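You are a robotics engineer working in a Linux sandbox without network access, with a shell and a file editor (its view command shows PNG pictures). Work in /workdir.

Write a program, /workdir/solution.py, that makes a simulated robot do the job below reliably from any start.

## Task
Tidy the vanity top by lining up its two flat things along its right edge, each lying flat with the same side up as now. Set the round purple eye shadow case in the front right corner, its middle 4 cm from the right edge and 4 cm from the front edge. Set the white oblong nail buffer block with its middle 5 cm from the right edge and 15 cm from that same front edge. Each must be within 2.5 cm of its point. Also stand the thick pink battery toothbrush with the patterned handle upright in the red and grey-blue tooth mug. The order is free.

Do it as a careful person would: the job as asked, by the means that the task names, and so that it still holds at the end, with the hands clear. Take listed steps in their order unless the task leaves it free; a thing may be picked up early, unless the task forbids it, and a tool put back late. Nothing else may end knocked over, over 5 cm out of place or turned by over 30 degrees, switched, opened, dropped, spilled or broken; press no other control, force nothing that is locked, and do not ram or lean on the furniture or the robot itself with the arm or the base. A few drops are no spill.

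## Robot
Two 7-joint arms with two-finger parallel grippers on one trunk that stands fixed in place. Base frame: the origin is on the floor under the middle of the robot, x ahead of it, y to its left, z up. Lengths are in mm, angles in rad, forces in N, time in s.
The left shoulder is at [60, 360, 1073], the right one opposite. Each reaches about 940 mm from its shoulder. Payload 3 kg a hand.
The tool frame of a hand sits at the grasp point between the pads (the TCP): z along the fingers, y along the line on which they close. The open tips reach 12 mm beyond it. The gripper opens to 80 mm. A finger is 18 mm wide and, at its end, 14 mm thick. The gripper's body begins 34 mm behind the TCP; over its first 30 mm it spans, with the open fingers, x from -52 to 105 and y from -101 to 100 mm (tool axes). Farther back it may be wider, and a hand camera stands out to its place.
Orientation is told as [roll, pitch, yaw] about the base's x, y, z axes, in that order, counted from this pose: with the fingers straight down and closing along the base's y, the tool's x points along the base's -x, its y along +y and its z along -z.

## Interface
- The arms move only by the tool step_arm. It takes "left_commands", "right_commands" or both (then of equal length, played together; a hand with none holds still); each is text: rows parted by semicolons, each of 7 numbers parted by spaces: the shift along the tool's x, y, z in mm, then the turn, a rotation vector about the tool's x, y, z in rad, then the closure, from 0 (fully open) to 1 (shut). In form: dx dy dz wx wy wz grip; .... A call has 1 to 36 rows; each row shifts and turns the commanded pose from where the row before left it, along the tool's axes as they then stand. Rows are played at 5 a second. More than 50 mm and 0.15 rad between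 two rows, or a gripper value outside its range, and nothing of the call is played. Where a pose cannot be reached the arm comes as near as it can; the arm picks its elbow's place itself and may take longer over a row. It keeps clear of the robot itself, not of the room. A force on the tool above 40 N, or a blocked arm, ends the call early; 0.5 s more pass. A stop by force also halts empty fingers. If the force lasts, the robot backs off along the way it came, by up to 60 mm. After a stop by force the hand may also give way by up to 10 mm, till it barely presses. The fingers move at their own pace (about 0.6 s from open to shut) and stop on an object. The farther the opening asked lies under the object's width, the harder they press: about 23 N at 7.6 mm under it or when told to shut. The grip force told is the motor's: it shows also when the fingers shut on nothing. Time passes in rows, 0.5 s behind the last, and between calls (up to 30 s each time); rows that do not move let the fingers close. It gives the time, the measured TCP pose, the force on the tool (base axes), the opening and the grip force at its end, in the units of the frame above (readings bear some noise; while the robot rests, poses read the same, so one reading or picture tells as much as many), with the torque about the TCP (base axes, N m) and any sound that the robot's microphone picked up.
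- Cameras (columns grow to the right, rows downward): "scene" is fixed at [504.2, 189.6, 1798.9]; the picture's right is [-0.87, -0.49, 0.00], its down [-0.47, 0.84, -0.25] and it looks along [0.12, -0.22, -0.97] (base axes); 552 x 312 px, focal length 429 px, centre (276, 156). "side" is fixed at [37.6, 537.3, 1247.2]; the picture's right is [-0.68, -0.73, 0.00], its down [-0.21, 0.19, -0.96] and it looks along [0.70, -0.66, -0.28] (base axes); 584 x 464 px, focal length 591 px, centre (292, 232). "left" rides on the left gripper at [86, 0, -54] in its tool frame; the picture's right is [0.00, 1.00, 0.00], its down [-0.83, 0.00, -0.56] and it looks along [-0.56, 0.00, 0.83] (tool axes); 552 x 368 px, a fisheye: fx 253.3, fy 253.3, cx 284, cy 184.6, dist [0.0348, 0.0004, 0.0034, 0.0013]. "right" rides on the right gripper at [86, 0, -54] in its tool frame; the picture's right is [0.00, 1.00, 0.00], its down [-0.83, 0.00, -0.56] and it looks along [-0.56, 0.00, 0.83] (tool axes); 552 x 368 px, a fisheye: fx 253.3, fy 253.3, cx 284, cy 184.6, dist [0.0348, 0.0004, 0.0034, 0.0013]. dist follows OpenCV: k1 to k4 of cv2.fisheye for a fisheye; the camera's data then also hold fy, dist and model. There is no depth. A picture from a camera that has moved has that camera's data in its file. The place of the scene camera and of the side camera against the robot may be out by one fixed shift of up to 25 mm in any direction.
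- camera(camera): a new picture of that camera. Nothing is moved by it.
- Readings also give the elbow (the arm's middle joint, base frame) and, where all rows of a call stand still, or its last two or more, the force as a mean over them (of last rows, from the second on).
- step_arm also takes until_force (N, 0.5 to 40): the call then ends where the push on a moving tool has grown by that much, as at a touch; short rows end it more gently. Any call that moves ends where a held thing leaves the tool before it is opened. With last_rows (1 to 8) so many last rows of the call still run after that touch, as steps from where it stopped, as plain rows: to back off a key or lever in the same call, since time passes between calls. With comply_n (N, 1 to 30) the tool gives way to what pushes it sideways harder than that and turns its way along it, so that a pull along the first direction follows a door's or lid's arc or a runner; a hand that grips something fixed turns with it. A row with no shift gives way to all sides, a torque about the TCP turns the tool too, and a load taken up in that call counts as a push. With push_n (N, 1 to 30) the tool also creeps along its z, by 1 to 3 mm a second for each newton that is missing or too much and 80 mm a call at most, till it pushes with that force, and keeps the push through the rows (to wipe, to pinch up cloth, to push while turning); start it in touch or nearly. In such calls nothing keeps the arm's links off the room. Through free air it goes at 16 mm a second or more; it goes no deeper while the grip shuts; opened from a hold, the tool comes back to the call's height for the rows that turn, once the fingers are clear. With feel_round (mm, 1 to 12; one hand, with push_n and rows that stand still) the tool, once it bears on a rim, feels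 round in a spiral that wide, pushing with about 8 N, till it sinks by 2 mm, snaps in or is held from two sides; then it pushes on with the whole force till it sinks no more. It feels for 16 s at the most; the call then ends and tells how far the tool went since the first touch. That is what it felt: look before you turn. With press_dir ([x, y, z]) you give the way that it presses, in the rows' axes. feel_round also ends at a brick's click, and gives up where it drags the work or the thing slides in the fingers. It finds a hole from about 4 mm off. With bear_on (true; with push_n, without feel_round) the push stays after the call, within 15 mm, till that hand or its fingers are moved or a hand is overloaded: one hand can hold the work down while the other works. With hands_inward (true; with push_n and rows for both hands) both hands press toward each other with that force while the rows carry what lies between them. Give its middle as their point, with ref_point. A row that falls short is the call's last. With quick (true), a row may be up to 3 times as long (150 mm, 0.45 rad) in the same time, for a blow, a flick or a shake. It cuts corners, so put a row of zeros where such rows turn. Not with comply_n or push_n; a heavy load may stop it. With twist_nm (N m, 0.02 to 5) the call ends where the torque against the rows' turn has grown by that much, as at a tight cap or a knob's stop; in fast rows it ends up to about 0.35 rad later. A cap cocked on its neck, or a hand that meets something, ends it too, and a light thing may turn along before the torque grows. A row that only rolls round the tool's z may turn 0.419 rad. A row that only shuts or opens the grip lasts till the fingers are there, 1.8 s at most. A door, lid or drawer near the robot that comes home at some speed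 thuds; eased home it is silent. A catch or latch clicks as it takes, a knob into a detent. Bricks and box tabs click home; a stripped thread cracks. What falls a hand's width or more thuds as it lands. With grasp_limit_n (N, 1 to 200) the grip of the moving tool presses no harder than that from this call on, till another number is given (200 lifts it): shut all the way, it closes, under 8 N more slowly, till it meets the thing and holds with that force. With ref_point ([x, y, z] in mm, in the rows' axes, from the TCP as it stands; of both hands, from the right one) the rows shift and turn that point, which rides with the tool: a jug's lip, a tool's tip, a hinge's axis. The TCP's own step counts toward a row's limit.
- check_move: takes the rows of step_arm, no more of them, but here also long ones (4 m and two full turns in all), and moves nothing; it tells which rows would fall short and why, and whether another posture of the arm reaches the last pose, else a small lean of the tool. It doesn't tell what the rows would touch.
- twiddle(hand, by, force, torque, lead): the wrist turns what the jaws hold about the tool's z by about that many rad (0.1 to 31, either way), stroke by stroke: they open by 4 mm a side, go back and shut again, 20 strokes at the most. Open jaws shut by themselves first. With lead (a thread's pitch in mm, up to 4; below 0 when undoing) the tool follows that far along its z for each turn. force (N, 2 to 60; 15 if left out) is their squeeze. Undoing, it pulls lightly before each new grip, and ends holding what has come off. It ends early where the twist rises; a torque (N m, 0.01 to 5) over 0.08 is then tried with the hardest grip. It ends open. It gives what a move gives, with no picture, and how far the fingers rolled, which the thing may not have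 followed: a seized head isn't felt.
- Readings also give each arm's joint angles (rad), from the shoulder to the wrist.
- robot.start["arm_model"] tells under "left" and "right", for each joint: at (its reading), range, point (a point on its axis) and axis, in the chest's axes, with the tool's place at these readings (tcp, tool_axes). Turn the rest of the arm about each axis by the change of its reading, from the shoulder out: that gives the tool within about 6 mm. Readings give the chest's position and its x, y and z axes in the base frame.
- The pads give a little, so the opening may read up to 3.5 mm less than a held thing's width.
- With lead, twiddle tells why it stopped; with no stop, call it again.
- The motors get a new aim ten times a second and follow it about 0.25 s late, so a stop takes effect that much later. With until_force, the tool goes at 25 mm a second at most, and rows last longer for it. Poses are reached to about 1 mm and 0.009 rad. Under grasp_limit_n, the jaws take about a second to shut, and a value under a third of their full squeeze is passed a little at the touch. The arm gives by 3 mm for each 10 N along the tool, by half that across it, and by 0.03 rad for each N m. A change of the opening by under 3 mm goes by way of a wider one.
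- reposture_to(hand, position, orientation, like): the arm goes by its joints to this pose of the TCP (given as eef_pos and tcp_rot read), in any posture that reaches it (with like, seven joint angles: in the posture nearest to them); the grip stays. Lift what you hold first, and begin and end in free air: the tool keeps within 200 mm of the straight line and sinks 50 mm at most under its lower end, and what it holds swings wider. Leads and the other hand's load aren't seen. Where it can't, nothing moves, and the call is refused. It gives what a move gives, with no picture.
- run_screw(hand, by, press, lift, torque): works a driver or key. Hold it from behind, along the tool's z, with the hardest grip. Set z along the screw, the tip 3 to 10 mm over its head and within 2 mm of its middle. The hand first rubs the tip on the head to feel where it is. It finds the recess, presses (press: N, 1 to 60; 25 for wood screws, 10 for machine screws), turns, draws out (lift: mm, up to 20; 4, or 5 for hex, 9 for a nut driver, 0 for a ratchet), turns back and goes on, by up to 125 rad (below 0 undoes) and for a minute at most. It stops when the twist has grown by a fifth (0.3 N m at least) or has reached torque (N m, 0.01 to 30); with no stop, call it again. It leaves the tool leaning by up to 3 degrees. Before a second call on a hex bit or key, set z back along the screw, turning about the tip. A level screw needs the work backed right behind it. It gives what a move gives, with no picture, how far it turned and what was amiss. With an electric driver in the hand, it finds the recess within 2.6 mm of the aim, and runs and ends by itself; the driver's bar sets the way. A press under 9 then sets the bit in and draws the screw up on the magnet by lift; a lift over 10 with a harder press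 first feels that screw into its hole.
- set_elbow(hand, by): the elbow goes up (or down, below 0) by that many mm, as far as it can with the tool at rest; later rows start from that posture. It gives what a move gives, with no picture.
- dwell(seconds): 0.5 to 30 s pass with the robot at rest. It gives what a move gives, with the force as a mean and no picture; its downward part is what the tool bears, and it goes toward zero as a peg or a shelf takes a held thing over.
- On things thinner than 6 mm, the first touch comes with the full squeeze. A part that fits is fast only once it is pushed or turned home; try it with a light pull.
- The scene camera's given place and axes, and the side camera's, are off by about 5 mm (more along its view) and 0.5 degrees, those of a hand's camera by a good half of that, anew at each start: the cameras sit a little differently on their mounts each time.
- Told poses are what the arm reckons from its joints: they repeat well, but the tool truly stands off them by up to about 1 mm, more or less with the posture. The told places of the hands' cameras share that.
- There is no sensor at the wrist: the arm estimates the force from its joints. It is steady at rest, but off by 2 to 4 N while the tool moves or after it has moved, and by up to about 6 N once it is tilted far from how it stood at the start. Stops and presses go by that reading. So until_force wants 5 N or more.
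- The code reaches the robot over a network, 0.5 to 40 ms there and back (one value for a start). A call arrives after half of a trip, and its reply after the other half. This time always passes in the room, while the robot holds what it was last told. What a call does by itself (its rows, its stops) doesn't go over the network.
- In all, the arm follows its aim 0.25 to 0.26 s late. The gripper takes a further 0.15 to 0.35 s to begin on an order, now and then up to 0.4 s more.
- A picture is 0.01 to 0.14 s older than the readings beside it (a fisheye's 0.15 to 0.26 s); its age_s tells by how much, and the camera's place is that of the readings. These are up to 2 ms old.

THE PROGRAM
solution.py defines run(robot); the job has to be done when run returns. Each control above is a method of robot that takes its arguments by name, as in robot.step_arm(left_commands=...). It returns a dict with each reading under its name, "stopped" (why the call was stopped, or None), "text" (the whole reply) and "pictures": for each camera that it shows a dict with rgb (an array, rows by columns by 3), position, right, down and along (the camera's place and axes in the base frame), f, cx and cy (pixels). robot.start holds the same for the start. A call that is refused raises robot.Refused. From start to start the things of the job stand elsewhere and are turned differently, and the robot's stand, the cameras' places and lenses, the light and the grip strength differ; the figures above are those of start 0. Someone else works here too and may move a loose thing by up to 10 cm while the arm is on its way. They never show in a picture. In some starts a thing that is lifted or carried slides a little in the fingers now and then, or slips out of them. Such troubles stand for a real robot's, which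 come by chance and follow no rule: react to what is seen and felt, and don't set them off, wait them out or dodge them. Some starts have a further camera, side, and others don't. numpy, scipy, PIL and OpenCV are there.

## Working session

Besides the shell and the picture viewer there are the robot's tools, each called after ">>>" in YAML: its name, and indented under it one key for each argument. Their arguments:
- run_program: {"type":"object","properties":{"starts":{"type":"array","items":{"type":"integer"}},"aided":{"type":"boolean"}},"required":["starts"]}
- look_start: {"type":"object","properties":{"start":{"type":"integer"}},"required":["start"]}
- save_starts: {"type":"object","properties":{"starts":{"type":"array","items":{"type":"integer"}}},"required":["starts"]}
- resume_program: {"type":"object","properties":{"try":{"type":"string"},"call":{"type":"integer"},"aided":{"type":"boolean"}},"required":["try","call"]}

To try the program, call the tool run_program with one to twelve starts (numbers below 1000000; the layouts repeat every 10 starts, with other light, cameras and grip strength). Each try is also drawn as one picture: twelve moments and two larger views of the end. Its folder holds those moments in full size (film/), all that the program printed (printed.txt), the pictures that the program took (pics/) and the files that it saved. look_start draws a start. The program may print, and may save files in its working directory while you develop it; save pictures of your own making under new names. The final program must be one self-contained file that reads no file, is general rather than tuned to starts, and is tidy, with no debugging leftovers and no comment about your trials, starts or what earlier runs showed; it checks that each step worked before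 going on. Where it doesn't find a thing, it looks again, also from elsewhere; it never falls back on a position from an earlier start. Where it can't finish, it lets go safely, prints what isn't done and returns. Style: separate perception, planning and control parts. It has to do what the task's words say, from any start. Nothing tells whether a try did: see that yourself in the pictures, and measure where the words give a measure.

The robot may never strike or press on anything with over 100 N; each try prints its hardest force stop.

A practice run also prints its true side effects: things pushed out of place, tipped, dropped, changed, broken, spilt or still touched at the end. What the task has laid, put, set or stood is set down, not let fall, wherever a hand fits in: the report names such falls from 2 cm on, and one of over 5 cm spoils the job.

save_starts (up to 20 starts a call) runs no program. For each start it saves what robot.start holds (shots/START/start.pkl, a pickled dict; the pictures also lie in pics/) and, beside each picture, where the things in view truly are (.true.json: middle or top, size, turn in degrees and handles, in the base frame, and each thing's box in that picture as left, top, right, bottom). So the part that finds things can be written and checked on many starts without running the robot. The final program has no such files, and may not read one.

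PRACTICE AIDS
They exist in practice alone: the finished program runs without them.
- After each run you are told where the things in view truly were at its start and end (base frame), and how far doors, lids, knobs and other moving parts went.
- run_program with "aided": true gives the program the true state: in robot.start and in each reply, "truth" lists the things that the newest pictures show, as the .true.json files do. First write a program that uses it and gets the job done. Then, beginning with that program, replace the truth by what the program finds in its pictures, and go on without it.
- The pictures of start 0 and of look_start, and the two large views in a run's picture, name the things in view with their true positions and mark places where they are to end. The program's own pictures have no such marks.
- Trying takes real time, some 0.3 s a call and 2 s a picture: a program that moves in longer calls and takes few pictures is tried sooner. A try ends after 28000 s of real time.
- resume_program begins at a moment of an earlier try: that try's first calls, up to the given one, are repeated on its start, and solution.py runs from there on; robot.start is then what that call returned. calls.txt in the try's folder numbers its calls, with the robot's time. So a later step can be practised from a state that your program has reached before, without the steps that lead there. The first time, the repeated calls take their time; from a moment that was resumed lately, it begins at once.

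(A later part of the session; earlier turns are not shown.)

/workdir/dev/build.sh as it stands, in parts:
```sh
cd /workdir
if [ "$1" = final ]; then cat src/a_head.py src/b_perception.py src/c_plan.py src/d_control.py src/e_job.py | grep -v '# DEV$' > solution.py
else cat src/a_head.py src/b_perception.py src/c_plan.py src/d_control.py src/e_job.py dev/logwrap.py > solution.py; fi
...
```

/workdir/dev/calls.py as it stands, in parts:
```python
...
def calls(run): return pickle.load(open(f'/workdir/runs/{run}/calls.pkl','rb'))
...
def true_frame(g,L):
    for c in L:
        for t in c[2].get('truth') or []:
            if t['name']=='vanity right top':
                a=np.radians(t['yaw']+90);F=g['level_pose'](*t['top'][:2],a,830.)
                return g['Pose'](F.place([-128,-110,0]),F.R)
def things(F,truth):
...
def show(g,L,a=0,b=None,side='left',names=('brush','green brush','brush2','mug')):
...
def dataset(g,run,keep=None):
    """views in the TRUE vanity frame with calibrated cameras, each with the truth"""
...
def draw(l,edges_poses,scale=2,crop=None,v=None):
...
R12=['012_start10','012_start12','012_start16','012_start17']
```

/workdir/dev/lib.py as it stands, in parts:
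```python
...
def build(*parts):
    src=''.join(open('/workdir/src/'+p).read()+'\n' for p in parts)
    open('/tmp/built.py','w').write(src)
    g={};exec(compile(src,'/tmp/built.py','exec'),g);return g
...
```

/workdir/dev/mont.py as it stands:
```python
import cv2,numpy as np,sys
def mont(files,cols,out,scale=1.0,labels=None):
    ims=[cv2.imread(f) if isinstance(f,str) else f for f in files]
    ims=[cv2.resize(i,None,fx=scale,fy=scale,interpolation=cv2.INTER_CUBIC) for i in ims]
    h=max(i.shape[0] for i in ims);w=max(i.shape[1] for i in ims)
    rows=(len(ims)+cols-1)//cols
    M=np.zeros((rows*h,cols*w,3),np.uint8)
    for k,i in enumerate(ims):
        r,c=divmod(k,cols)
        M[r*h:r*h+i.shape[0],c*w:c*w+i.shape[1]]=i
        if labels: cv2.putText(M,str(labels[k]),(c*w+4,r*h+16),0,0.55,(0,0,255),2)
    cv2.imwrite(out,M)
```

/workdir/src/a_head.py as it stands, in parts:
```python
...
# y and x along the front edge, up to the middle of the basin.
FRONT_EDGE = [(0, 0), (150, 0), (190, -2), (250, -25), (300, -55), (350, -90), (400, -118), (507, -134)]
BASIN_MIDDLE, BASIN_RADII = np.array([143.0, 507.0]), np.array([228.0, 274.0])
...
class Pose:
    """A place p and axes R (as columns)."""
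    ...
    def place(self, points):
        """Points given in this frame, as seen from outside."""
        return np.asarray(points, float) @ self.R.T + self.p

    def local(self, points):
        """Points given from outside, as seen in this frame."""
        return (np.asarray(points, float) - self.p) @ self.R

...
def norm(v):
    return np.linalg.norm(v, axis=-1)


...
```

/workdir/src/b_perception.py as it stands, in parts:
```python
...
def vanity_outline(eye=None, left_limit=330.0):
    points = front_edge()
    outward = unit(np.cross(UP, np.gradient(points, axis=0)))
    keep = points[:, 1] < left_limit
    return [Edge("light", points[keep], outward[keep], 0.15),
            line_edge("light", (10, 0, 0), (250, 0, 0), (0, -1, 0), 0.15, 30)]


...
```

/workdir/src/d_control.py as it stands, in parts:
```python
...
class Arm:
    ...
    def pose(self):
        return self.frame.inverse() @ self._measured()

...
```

View /workdir/pics/v1.png

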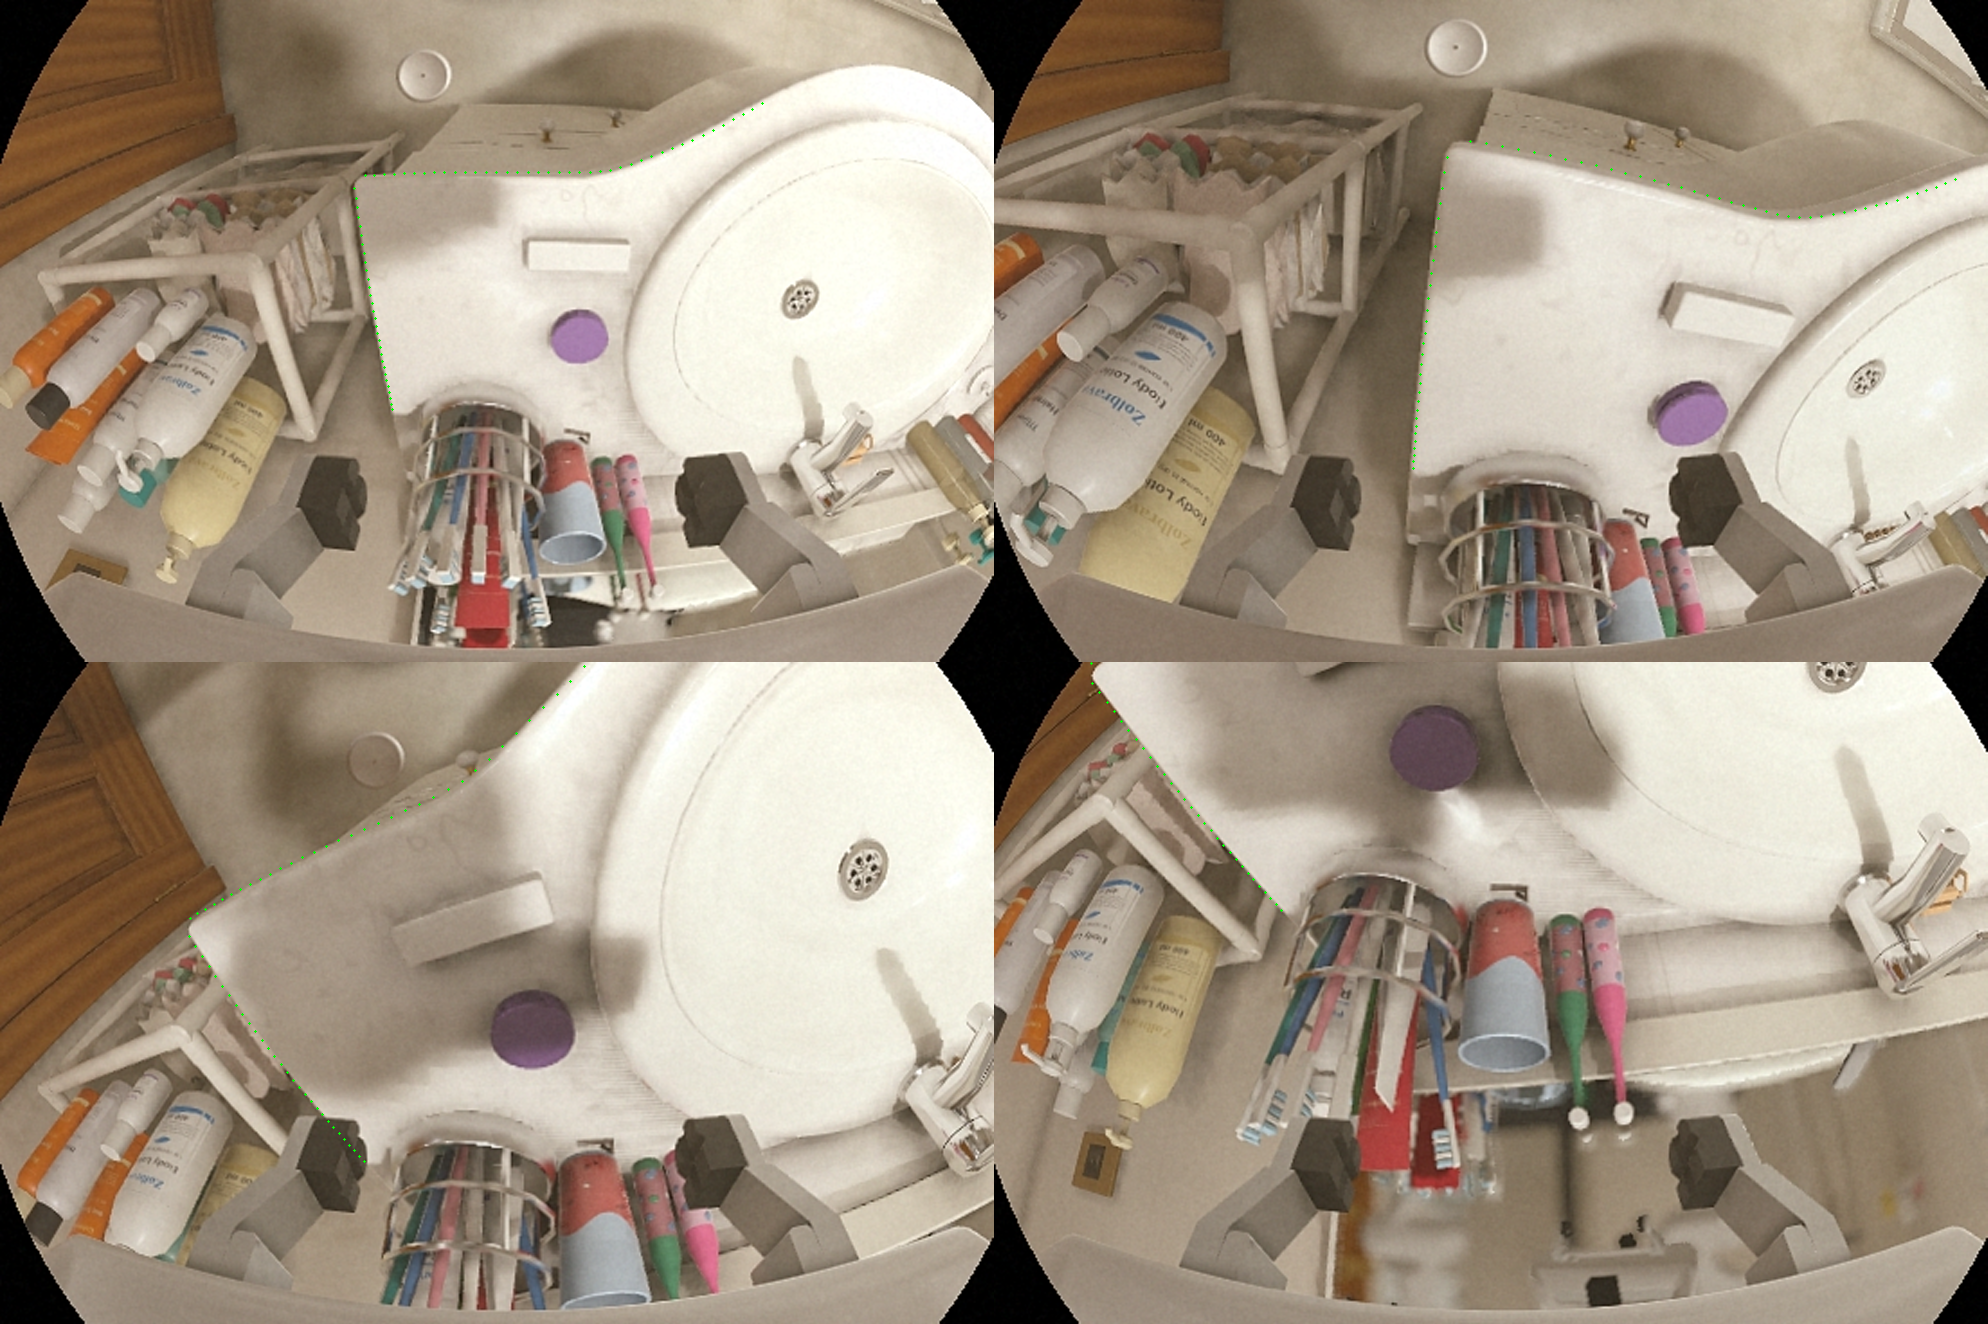

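```bash
cd /workdir; python - <<'E'
import sys,cv2; sys.path.insert(0,'/workdir/dev')
from calls import *
g=build('a_head.py','b_perception.py');Pose=g['Pose']
np.set_printoptions(precision=2)
DS={run:dataset(g,run,('survey',)) for run in R12}
def test():
    for run,D in DS.items():
        out=[]
        for k in range(0,min(len(D)-3,12),4):
            m=g['fit']([l['view'] for l in D[k:k+4]],g['vanity_outline'],Pose([2,-2,0]),g['SLIDE_AND_TURN'],16.,200.)
            out.append(np.r_[m.pose.p[:2],np.degrees(m.pose.yaw),m.score,m.pose.place([300,150,0])[:2]-[300,150]])
        print(run,*out)
test()
g['FRONT_EDGE'][:]=[(0,3.5),(150,3.5),(178,2.5),(202,-3),(250,-26.5),(300,-60),(350,-95),(400,-120),(507,-134)]
def vo(eye=None,left_limit=330.):
    points=g['front_edge']();outward=g['unit'](np.cross(g['UP'],np.gradient(points,axis=0)));keep=points[:,1]<left_limit
    return [g['Edge']("light", points[keep], outward[keep], 0.15),g['line_edge']("light", (10, -1.5, 0), (250, -1.5, 0), (0, -1, 0), 0.15, 30)]
g['vanity_outline']=vo
print();test()
E
```

```text
012_start10 [ 2.25 -1.62  0.43  0.83  1.11  0.62] [ 3.12 -1.62  0.68  0.86  1.32  1.93] [ 3.09 -0.95  0.64  0.84  1.39  2.42]
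012_start12 [ 3.37 -1.01  0.57  0.85  1.85  1.99] [ 2.87 -1.14  0.47  0.84  1.64  1.3 ] [ 1.98 -1.    0.54  0.77  0.56  1.8 ]
012_start16 [ 5.16 -3.89  0.86  0.89  2.88  0.59] [ 4.49 -3.53  0.79  0.87  2.4   0.58] [ 5.   -4.14  0.9   0.86  2.62  0.52]
012_start17 [ 2.49 -0.89  0.39  0.83  1.45  1.17] [ 2.87 -1.37  0.47  0.81  1.64  1.07] [ 2.12 -1.33  0.43  0.82  0.98  0.91]

012_start10 [-2.51  1.23 -0.25  0.86 -1.86 -0.08] [-1.5   1.25 -0.11  0.88 -1.22  0.69] [-1.25  1.75 -0.11  0.88 -0.97  1.18]
012_start12 [-0.5   1.5   0.04  0.86 -0.59  1.69] [-1.14  1.49 -0.14  0.86 -0.76  0.74] [-2.88  1.75 -0.21  0.78 -2.32  0.62]
012_start16 [ 1.13 -0.37  0.18  0.91  0.66  0.56] [ 0.38 -0.    0.11  0.89  0.09  0.56] [ 0.37 -0.25  0.14  0.89 -0.    0.5 ]
012_start17 [-1.38  1.61 -0.25  0.85 -0.73  0.3 ] [-1.38  1.75 -0.14  0.83 -1.    1.  ] [-2.01  1.25 -0.29  0.85 -1.26 -0.25]
```

```bash
cd /workdir; python - <<'E'
import re
s=open('src/a_head.py').read()
s=s.replace("FRONT_EDGE = [(0, 0), (150, 0), (190, -2), (250, -25), (300, -55), (350, -90), (400, -118), (507, -134)]",
"FRONT_EDGE = [(0, 3), (150, 3), (178, 2), (202, -3.5), (250, -26.5), (300, -59.5), (350, -94),\n              (400, -120), (507, -134)]")
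open('src/a_head.py','w').write(s)
s=open('src/b_perception.py').read()
s=s.replace("(10, 0, 0), (250, 0, 0), (0, -1, 0)","(10, -1, 0), (250, -1, 0), (0, -1, 0)")
open('src/b_perception.py','w').write(s)
E
python - <<'E'
import sys,cv2; sys.path.insert(0,'/workdir/dev')
from calls import *
g=build('a_head.py','b_perception.py');Pose=g['Pose']
ims=[];lab=[]
for run in ('012_start12','012_start16'):
    D=dataset(g,run,('lookout','neck','load'))[:6]
    for l in D:
        if l['tag']=='load' and l['hand'].p[2]<200: continue
        m=Pose([*l['T']['mug'][0][:2],0]);b=Pose([*l['T']['brush'][0][:2],0]);eye=l['view'].pose.p
        ims.append(draw(l,[(g['mug_outline'](m.local(eye)),m)]+[(g['brush_outline'](b.local(eye)),b)]*(l['tag']!='load'),3,(400,600)));lab.append(f"{run[4:]} {l['tag']}")
mont(ims,5,'pics/v2.png',labels=lab)
E
```

```text
(no output)
```

View /workdir/pics/v2.png

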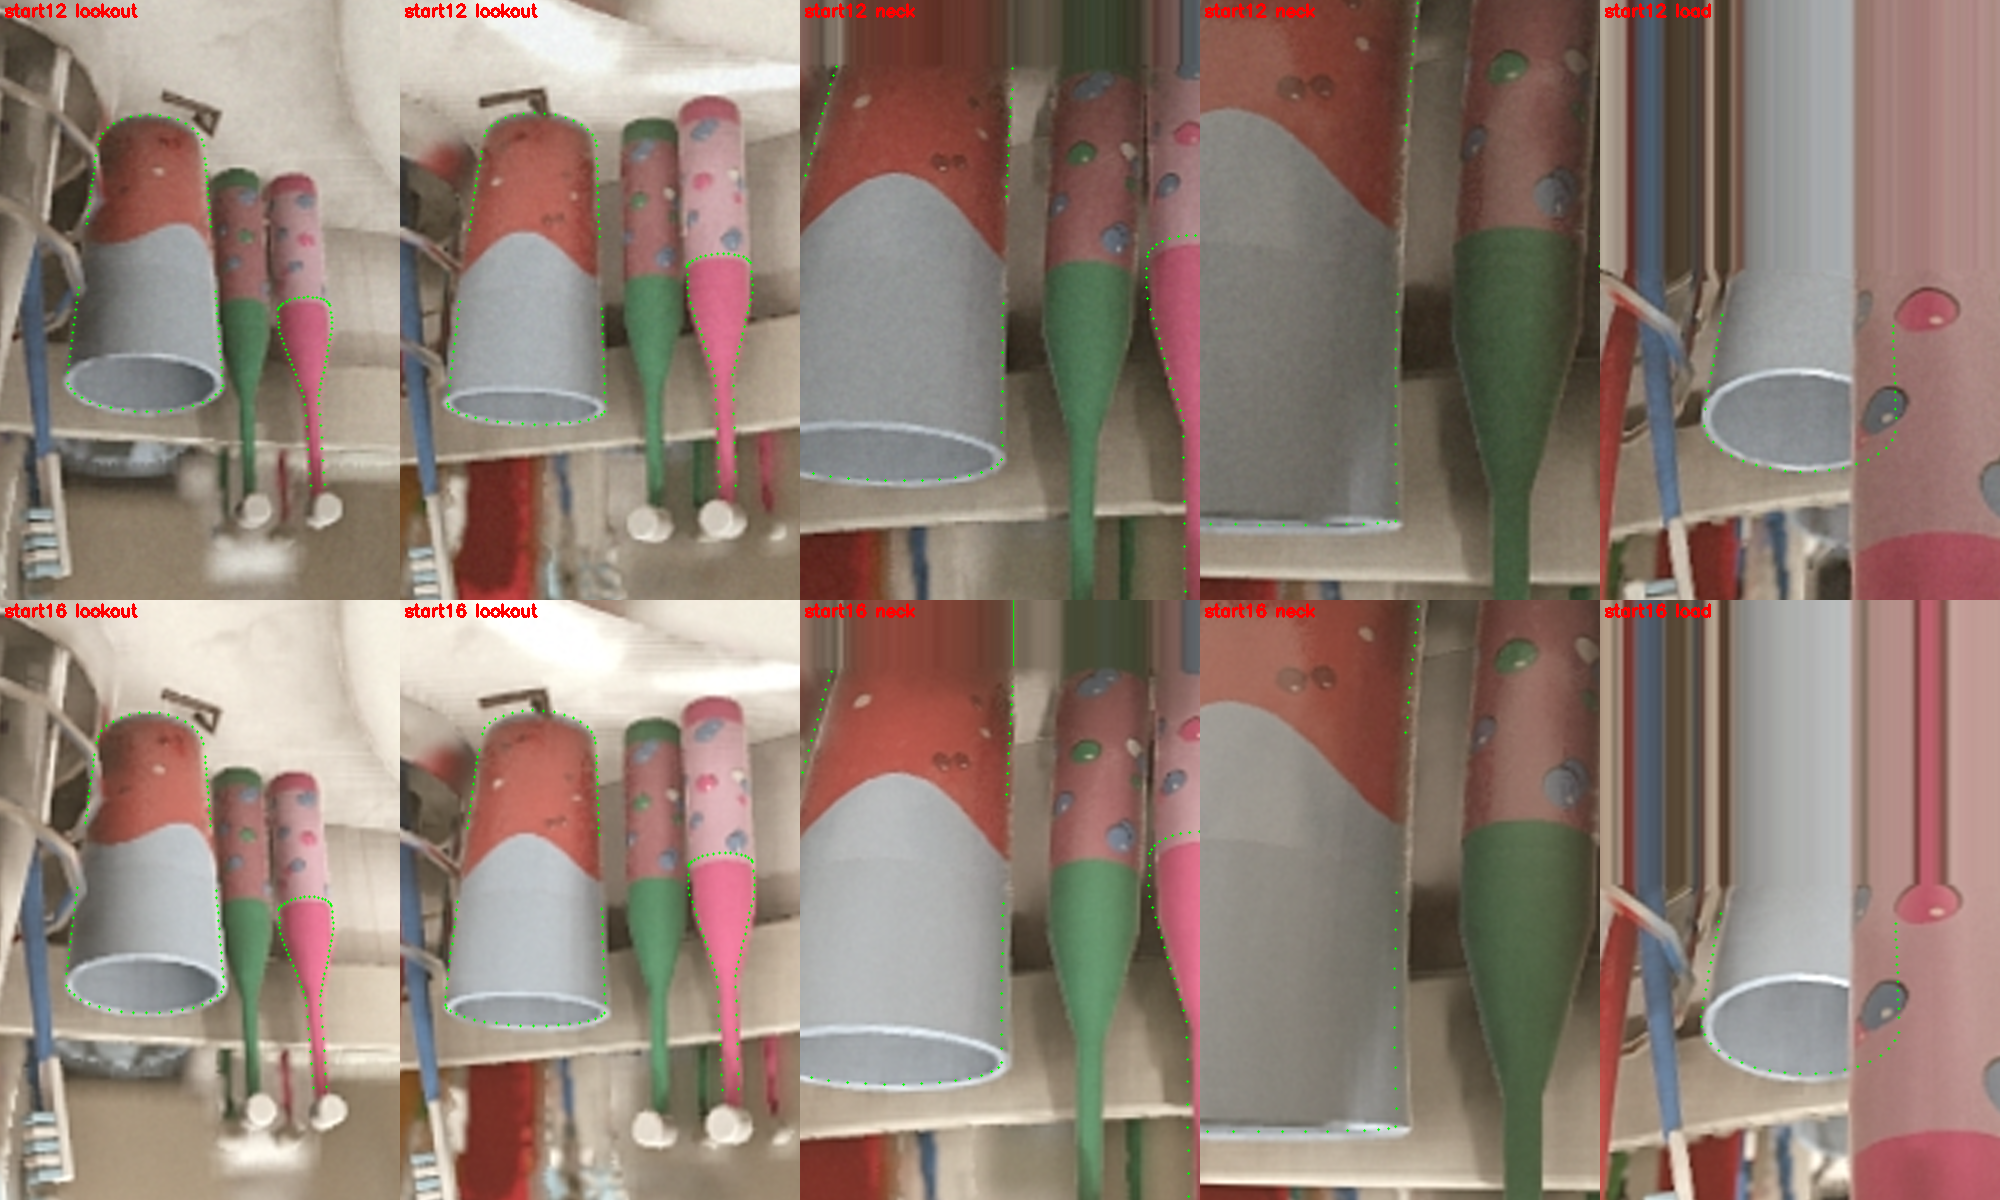

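```bash
cd /workdir; python - <<'E'
import sys; sys.path.insert(0,'/workdir/dev')
from calls import *
g=build('a_head.py','b_perception.py')
L=calls('012_start16')
F=true_frame(g,L);last={}
for i,c in enumerate(L):
    T=things(F,c[2].get('truth'))
    for n,(p,y,t) in T.items():
        if n not in last or np.linalg.norm(p-last[n])>3: print(i,c[3].split('>')[-4:],n,p,np.degrees(y).round(),t); last[n]=p
    if c[2].get('stopped'): print(i,c[3],c[2]['stopped'])
print(len(L))
show(g,L,len(L)-62,names=('brush','green brush'))
E
```

```text
0 [''] buffer [ 38. 104.   8.] -90.0 0
0 [''] case [127. 205.   5.] -109.0 0
0 [''] brush [334. 267.  89.] -90.0 0
0 [''] mug [317. 188.  63.] -90.0 0
0 [''] green brush [336. 237.  89.] -90.0 0
67 ['move_flat', 'carry_flat', 'try_move', '_play'] buffer [ 9. 90.  8.] -100.0 0
67 ['move_flat', 'carry_flat', 'try_move', '_play'] case [45. 37. 17.] -80.0 0
68 ['set_down', 'feel', 'try_move', '_play'] case [46. 37.  5.] -80.0 0
86 ['carry_brush', 'move', 'try_move', '_play'] brush [325. 275. 104.] -90.0 0
88 ['carry_brush', 'move', 'try_move', '_play'] brush [316. 284. 239.] -90.0 0
89 ['carry_brush', 'move', 'try_move', '_play'] brush [204. 254. 240.] -90.0 0
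91 ['stand_brush_in_mug', 'put_back', 'try_move', '_play'] brush [334. 267. 119.] -90.0 0
92 ['put_back', 'feel', 'try_move', '_play'] brush [334. 266.  89.] -90.0 0
114 run>run>work>line_up_flats><genexpr>>move_flat>carry_flat>feel>try_move>_play stopped in row 8 (right hand): the force on the tool passed its limit at 40 N (the readings are from after the stop); the commanded pose is now the measured one
116 ['move_flat', 'carry_flat', 'try_move', '_play'] buffer [153.  48.  34.] -179.0 1
117 ['set_down', 'feel', 'try_move', '_play'] buffer [154.  48.   8.] -179.0 0
117 run>run>work>line_up_flats><genexpr>>move_flat>carry_flat>set_down>feel>try_move>_play stopped in row 9 (right hand): the force on the tool changed by as much as was asked; the commanded pose now lies on the row's line, as far along as the tool got
182 run>run>work>stand_brush_in_mug>grip_neck>feel>try_move>_play stopped in row 11 (left hand): the force on the tool changed by as much as was asked; the commanded pose now lies on the row's line, as far along as the tool got
209 run>run>work>stand_brush_in_mug>grip_neck>feel>try_move>_play stopped in row 11 (left hand): the force on the tool changed by as much as was asked; the commanded pose now lies on the row's line, as far along as the tool got
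265
205 step_ grip_neck>travel>move t=257 [258.9 288.1 210.9] yaw-16 gap15.7 F[ 0.7  2.9 -0.5]  | brush[334 266  89] green brush[333 237  89]
206 camer grip_neck>look | brush[334 266  89] green brush[333 237  89]
207 step_ grip_neck>move t=259 [312.  273.8 170.4] yaw-16 gap15.7 F[0.1 0.7 0.5]  | brush[334 266  89] green brush[333 237  89]
208 camer grip_neck>look | brush[334 266  89] green brush[333 237  89]
209 step_ grip_neck>feel t=262 [336.4 268.2 152.7] yaw-16 gap15.7 F[-1.9 -0.3  0.3] stopped in row 11 (left hand): the force on the tool changed by as much as was asked; the commanded pose now lies on the row's line, as far along as the tool got | brush[334 266  89] green brush[334 237  89]
210 step_ grip_neck>release_brush>set_gap t=263 [336.3 267.9 152.7] yaw-16 gap15.7 F[-0.8  0.5 -0.3]  | brush[334 266  89] green brush[334 237  89]
211 step_ grip_neck>release_brush>back_off>move t=269 [257.6 289.3 212. ] yaw-16 gap15.7 F[-1.1  0.  -0.1]  | brush[334 265  89] green brush[333 237  89]
212 check survey>views_from>travel>reaches left hand would fall short: row 1 (row 1: joint 1, 6 at its end (1 is at the shoulder); short by 229.0 mm and 0.716 rad; another posture of the arm reaches the last pose)
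213 check survey>views_from>travel>reaches left hand would fall short: row 2, 3 (row 2: joint 1, 6 at its end (1 is at the shoulder); short by 229.0 mm and 0.716 rad; another posture of the arm reaches the last pose)
214 check survey>views_from>travel>reaches left hand would fall short: row 2, 3 (row 2: joint 5, 6 at its end (1 is at the shoulder); short by 133.0 mm and 0.611 rad; another posture of the arm reaches the last pose)
215 check survey>views_from>travel>reaches left hand would fall short: row 2, 3 (row 2: joint 6 at its end (1 is at the shoulder); short by 122.0 mm and 0.646 rad; another posture of the arm reaches the last pose)
216 check survey>views_from>travel>reaches left hand would fall short: row 2, 3 (row 2: joint 1, 6 at its end (1 is at the shoulder); short by 243.0 mm and 0.785 rad; another posture of the arm reaches the last pose)
217 check survey>views_from>travel>reaches left hand would fall short: row 2, 3 (row 2: joint 1, 6 at its end (1 is at the shoulder); short by 194.0 mm and 0.75 rad; another posture of the arm reaches the last pose)
218 check survey>views_from>travel>reaches left hand would fall short: row 2, 3 (row 2: joint 6 at its end (1 is at the shoulder); short by 128.0 mm and 0.75 rad; another posture of the arm reaches the last pose)
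219 check survey>views_from>travel>reaches left hand would fall short: row 1 (row 1: joint 1, 6 at its end (1 is at the shoulder); short by 264.0 mm and 0.82 rad; another posture of the arm reaches the last pose)
220 check survey>views_from>travel>reaches left hand would fall short: row 2, 3 (row 2: joint 1, 6 at its end (1 is at the shoulder); short by 263.0 mm and 0.838 rad; another posture of the arm reaches the last pose)
222 step_ survey>views_from>travel>move t=272 [ 86.7 176.8 191.5] yaw-4 gap79.7 F[-0.1 -0.5  0.1]  | brush[334 265  89]
223 check survey>views_from>travel>reaches left hand would fall short: row 1 (row 1: joint 5, 6 at its end (1 is at the shoulder); short by 41.0 mm and 0.593 rad; another posture of the arm reaches the last pose)
224 check survey>views_from>travel>reaches left hand would fall short: row 2, 3 (row 2: joint 5, 6 at its end (1 is at the shoulder); short by 41.0 mm and 0.593 rad; another posture of the arm reaches the last pose)
225 check survey>views_from>travel>reaches left hand would fall short: row 2, 3 (row 2: joint 5, 6 at its end (1 is at the shoulder); short by 41.0 mm and 0.593 rad; another posture of the arm reaches the last pose)
226 check survey>views_from>travel>reaches left hand would fall short: row 2, 3 (row 2: joint 5, 6 at its end (1 is at the shoulder); short by 33.0 mm and 0.576 rad; another posture of the arm reaches the last pose)
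227 check survey>views_from>travel>reaches left hand would fall short: row 1, 2, 3 (row 1: joint 5, 6 at its end (1 is at the shoulder); short by 94.0 mm and 0.0 rad; another posture of the arm reaches the last pose)
228 check survey>views_from>travel>reaches left hand would fall short: row 1, 2, 3 (row 1: joint 5, 6 at its end (1 is at the shoulder); short by 94.0 mm and 0.0 rad; another posture of the arm reaches the last pose)
229 check survey>views_from>travel>reaches left hand would fall short: row 1, 2, 3 (row 1: joint 5, 6 at its end (1 is at the shoulder); short by 94.0 mm and 0.017 rad; another posture of the arm reaches the last pose)
230 check survey>views_from>travel>reaches left hand would fall short: row 1 (row 1: joint 5, 6 at its end (1 is at the shoulder); short by 79.0 mm and 0.192 rad; another posture of the arm reaches the last pose)
231 check survey>views_from>travel>reaches left hand would fall short: row 2, 3 (row 2: joint 5, 6 at its end (1 is at the shoulder); short by 79.0 mm and 0.192 rad; another posture of the arm reaches the last pose)
232 check survey>views_from>travel>reaches left hand would fall short: row 2, 3 (row 2: joint 5, 6 at its end (1 is at the shoulder); short by 75.0 mm and 0.192 rad; another posture of the arm reaches the last pose)
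233 check survey>views_from>travel>reaches left hand would fall short: row 2, 3 (row 2: joint 5, 6 at its end (1 is at the shoulder); short by 58.0 mm and 0.157 rad; another posture of the arm reaches the last pose)
234 check survey>views_from>travel>reaches left hand would fall short: row 1, 2, 3 (row 1: joint 5, 6 at its end (1 is at the shoulder); short by 94.0 mm and 0.0 rad; another posture of the arm reaches the last pose)
235 check survey>views_from>travel>reaches left hand would fall short: row 1, 2, 3 (row 1: joint 5, 6 at its end (1 is at the shoulder); short by 94.0 mm and 0.0 rad; another posture of the arm reaches the last pose)
236 check survey>views_from>travel>reaches left hand would fall short: row 1, 2, 3 (row 1: joint 5, 6 at its end (1 is at the shoulder); short by 94.0 mm and 0.017 rad; another posture of the arm reaches the last pose)
237 check survey>views_from>travel>reaches left hand would fall short: row 1 (row 1: joint 5, 6 at its end (1 is at the shoulder); short by 136.0 mm and 0.716 rad; another posture of the arm reaches the last pose)
238 check survey>views_from>travel>reaches left hand would fall short: row 2, 3 (row 2: joint 5, 6 at its end (1 is at the shoulder); short by 136.0 mm and 0.716 rad; another posture of the arm reaches the last pose)
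239 check survey>views_from>travel>reaches left hand would fall short: row 2, 3 (row 2: joint 5, 6 at its end (1 is at the shoulder); short by 136.0 mm and 0.716 rad; another posture of the arm reaches the last pose)
240 check survey>views_from>travel>reaches left hand would fall short: row 2, 3 (row 2: joint 5, 6 at its end (1 is at the shoulder); short by 132.0 mm and 0.698 rad; another posture of the arm reaches the last pose)
241 check survey>views_from>travel>reaches left hand would fall short: row 1, 2, 3 (row 1: joint 5, 6 at its end (1 is at the shoulder); short by 94.0 mm and 0.0 rad; another posture of the arm reaches the last pose)
242 check survey>views_from>travel>reaches left hand would fall short: row 1, 2, 3 (row 1: joint 5, 6 at its end (1 is at the shoulder); short by 94.0 mm and 0.0 rad; another posture of the arm reaches the last pose)
243 check survey>views_from>travel>reaches left hand would fall short: row 1, 2, 3 (row 1: joint 5, 6 at its end (1 is at the shoulder); short by 94.0 mm and 0.017 rad; another posture of the arm reaches the last pose)
244 check survey>views_from>travel>reaches left hand would fall short: row 1 (row 1: joint 5, 6 at its end (1 is at the shoulder); short by 79.0 mm and 0.716 rad; another posture of the arm reaches the last pose)
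245 check survey>views_from>travel>reaches left hand would fall short: row 2, 3 (row 2: joint 5, 6 at its end (1 is at the shoulder); short by 79.0 mm and 0.716 rad; another posture of the arm reaches the last pose)
246 check survey>views_from>travel>reaches left hand would fall short: row 2, 3 (row 2: joint 5, 6 at its end (1 is at the shoulder); short by 79.0 mm and 0.716 rad; another posture of the arm reaches the last pose)
247 check survey>views_from>travel>reaches left hand would fall short: row 2, 3 (row 2: joint 5, 6 at its end (1 is at the shoulder); short by 55.0 mm and 0.681 rad; another posture of the arm reaches the last pose)
248 check survey>views_from>travel>reaches left hand would fall short: row 1, 2, 3 (row 1: joint 5, 6 at its end (1 is at the shoulder); short by 94.0 mm and 0.0 rad; another posture of the arm reaches the last pose)
249 check survey>views_from>travel>reaches left hand would fall short: row 1, 2, 3 (row 1: joint 5, 6 at its end (1 is at the shoulder); short by 94.0 mm and 0.0 rad; another posture of the arm reaches the last pose)
250 check survey>views_from>travel>reaches left hand would fall short: row 1, 2, 3 (row 1: joint 5, 6 at its end (1 is at the shoulder); short by 94.0 mm and 0.017 rad; another posture of the arm reaches the last pose)
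251 check survey>views_from>travel>reaches left hand would fall short: row 1 (row 1: joint 5, 6 at its end (1 is at the shoulder); short by 108.0 mm and 0.925 rad; another posture of the arm reaches the last pose)
252 check survey>views_from>travel>reaches left hand would fall short: row 2, 3 (row 2: joint 5, 6 at its end (1 is at the shoulder); short by 108.0 mm and 0.925 rad; another posture of the arm reaches the last pose)
253 check survey>views_from>travel>reaches left hand would fall short: row 2, 3 (row 2: joint 5, 6 at its end (1 is at the shoulder); short by 108.0 mm and 0.925 rad; another posture of the arm reaches the last pose)
254 check survey>views_from>travel>reaches left hand would fall short: row 2, 3 (row 2: joint 5, 6 at its end (1 is at the shoulder); short by 99.0 mm and 0.873 rad; another posture of the arm reaches the last pose)
255 check survey>views_from>travel>reaches left hand would fall short: row 1, 2, 3 (row 1: joint 5, 6 at its end (1 is at the shoulder); short by 94.0 mm and 0.0 rad; another posture of the arm reaches the last pose)
256 check survey>views_from>travel>reaches left hand would fall short: row 1, 2, 3 (row 1: joint 5, 6 at its end (1 is at the shoulder); short by 94.0 mm and 0.0 rad; another posture of the arm reaches the last pose)
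257 check survey>views_from>travel>reaches left hand would fall short: row 1, 2, 3 (row 1: joint 5, 6 at its end (1 is at the shoulder); short by 94.0 mm and 0.017 rad; another posture of the arm reaches the last pose)
258 check survey>views_from>travel>reaches left hand would fall short: row 1 (row 1: joint 5, 6 at its end (1 is at the shoulder); short by 107.0 mm and 0.349 rad; another posture of the arm reaches the last pose)
259 check survey>views_from>travel>reaches left hand would fall short: row 2, 3 (row 2: joint 5, 6 at its end (1 is at the shoulder); short by 107.0 mm and 0.349 rad; another posture of the arm reaches the last pose)
260 check survey>views_from>travel>reaches left hand would fall short: row 2, 3 (row 2: joint 5, 6 at its end (1 is at the shoulder); short by 91.0 mm and 0.314 rad; another posture of the arm reaches the last pose)
261 check survey>views_from>travel>reaches left hand would fall short: row 2, 3 (row 2: joint 5, 6 at its end (1 is at the shoulder); short by 102.0 mm and 0.367 rad; another posture of the arm reaches the last pose)
262 check survey>views_from>travel>reaches left hand would fall short: row 1, 2, 3 (row 1: joint 5, 6 at its end (1 is at the shoulder); short by 94.0 mm and 0.0 rad; another posture of the arm reaches the last pose)
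263 check survey>views_from>travel>reaches left hand would fall short: row 1, 2, 3 (row 1: joint 5, 6 at its end (1 is at the shoulder); short by 94.0 mm and 0.0 rad; another posture of the arm reaches the last pose)
264 check survey>views_from>travel>reaches left hand would fall short: row 1, 2, 3 (row 1: joint 5, 6 at its end (1 is at the shoulder); short by 94.0 mm and 0.017 rad; another posture of the arm reaches the last pose)
```

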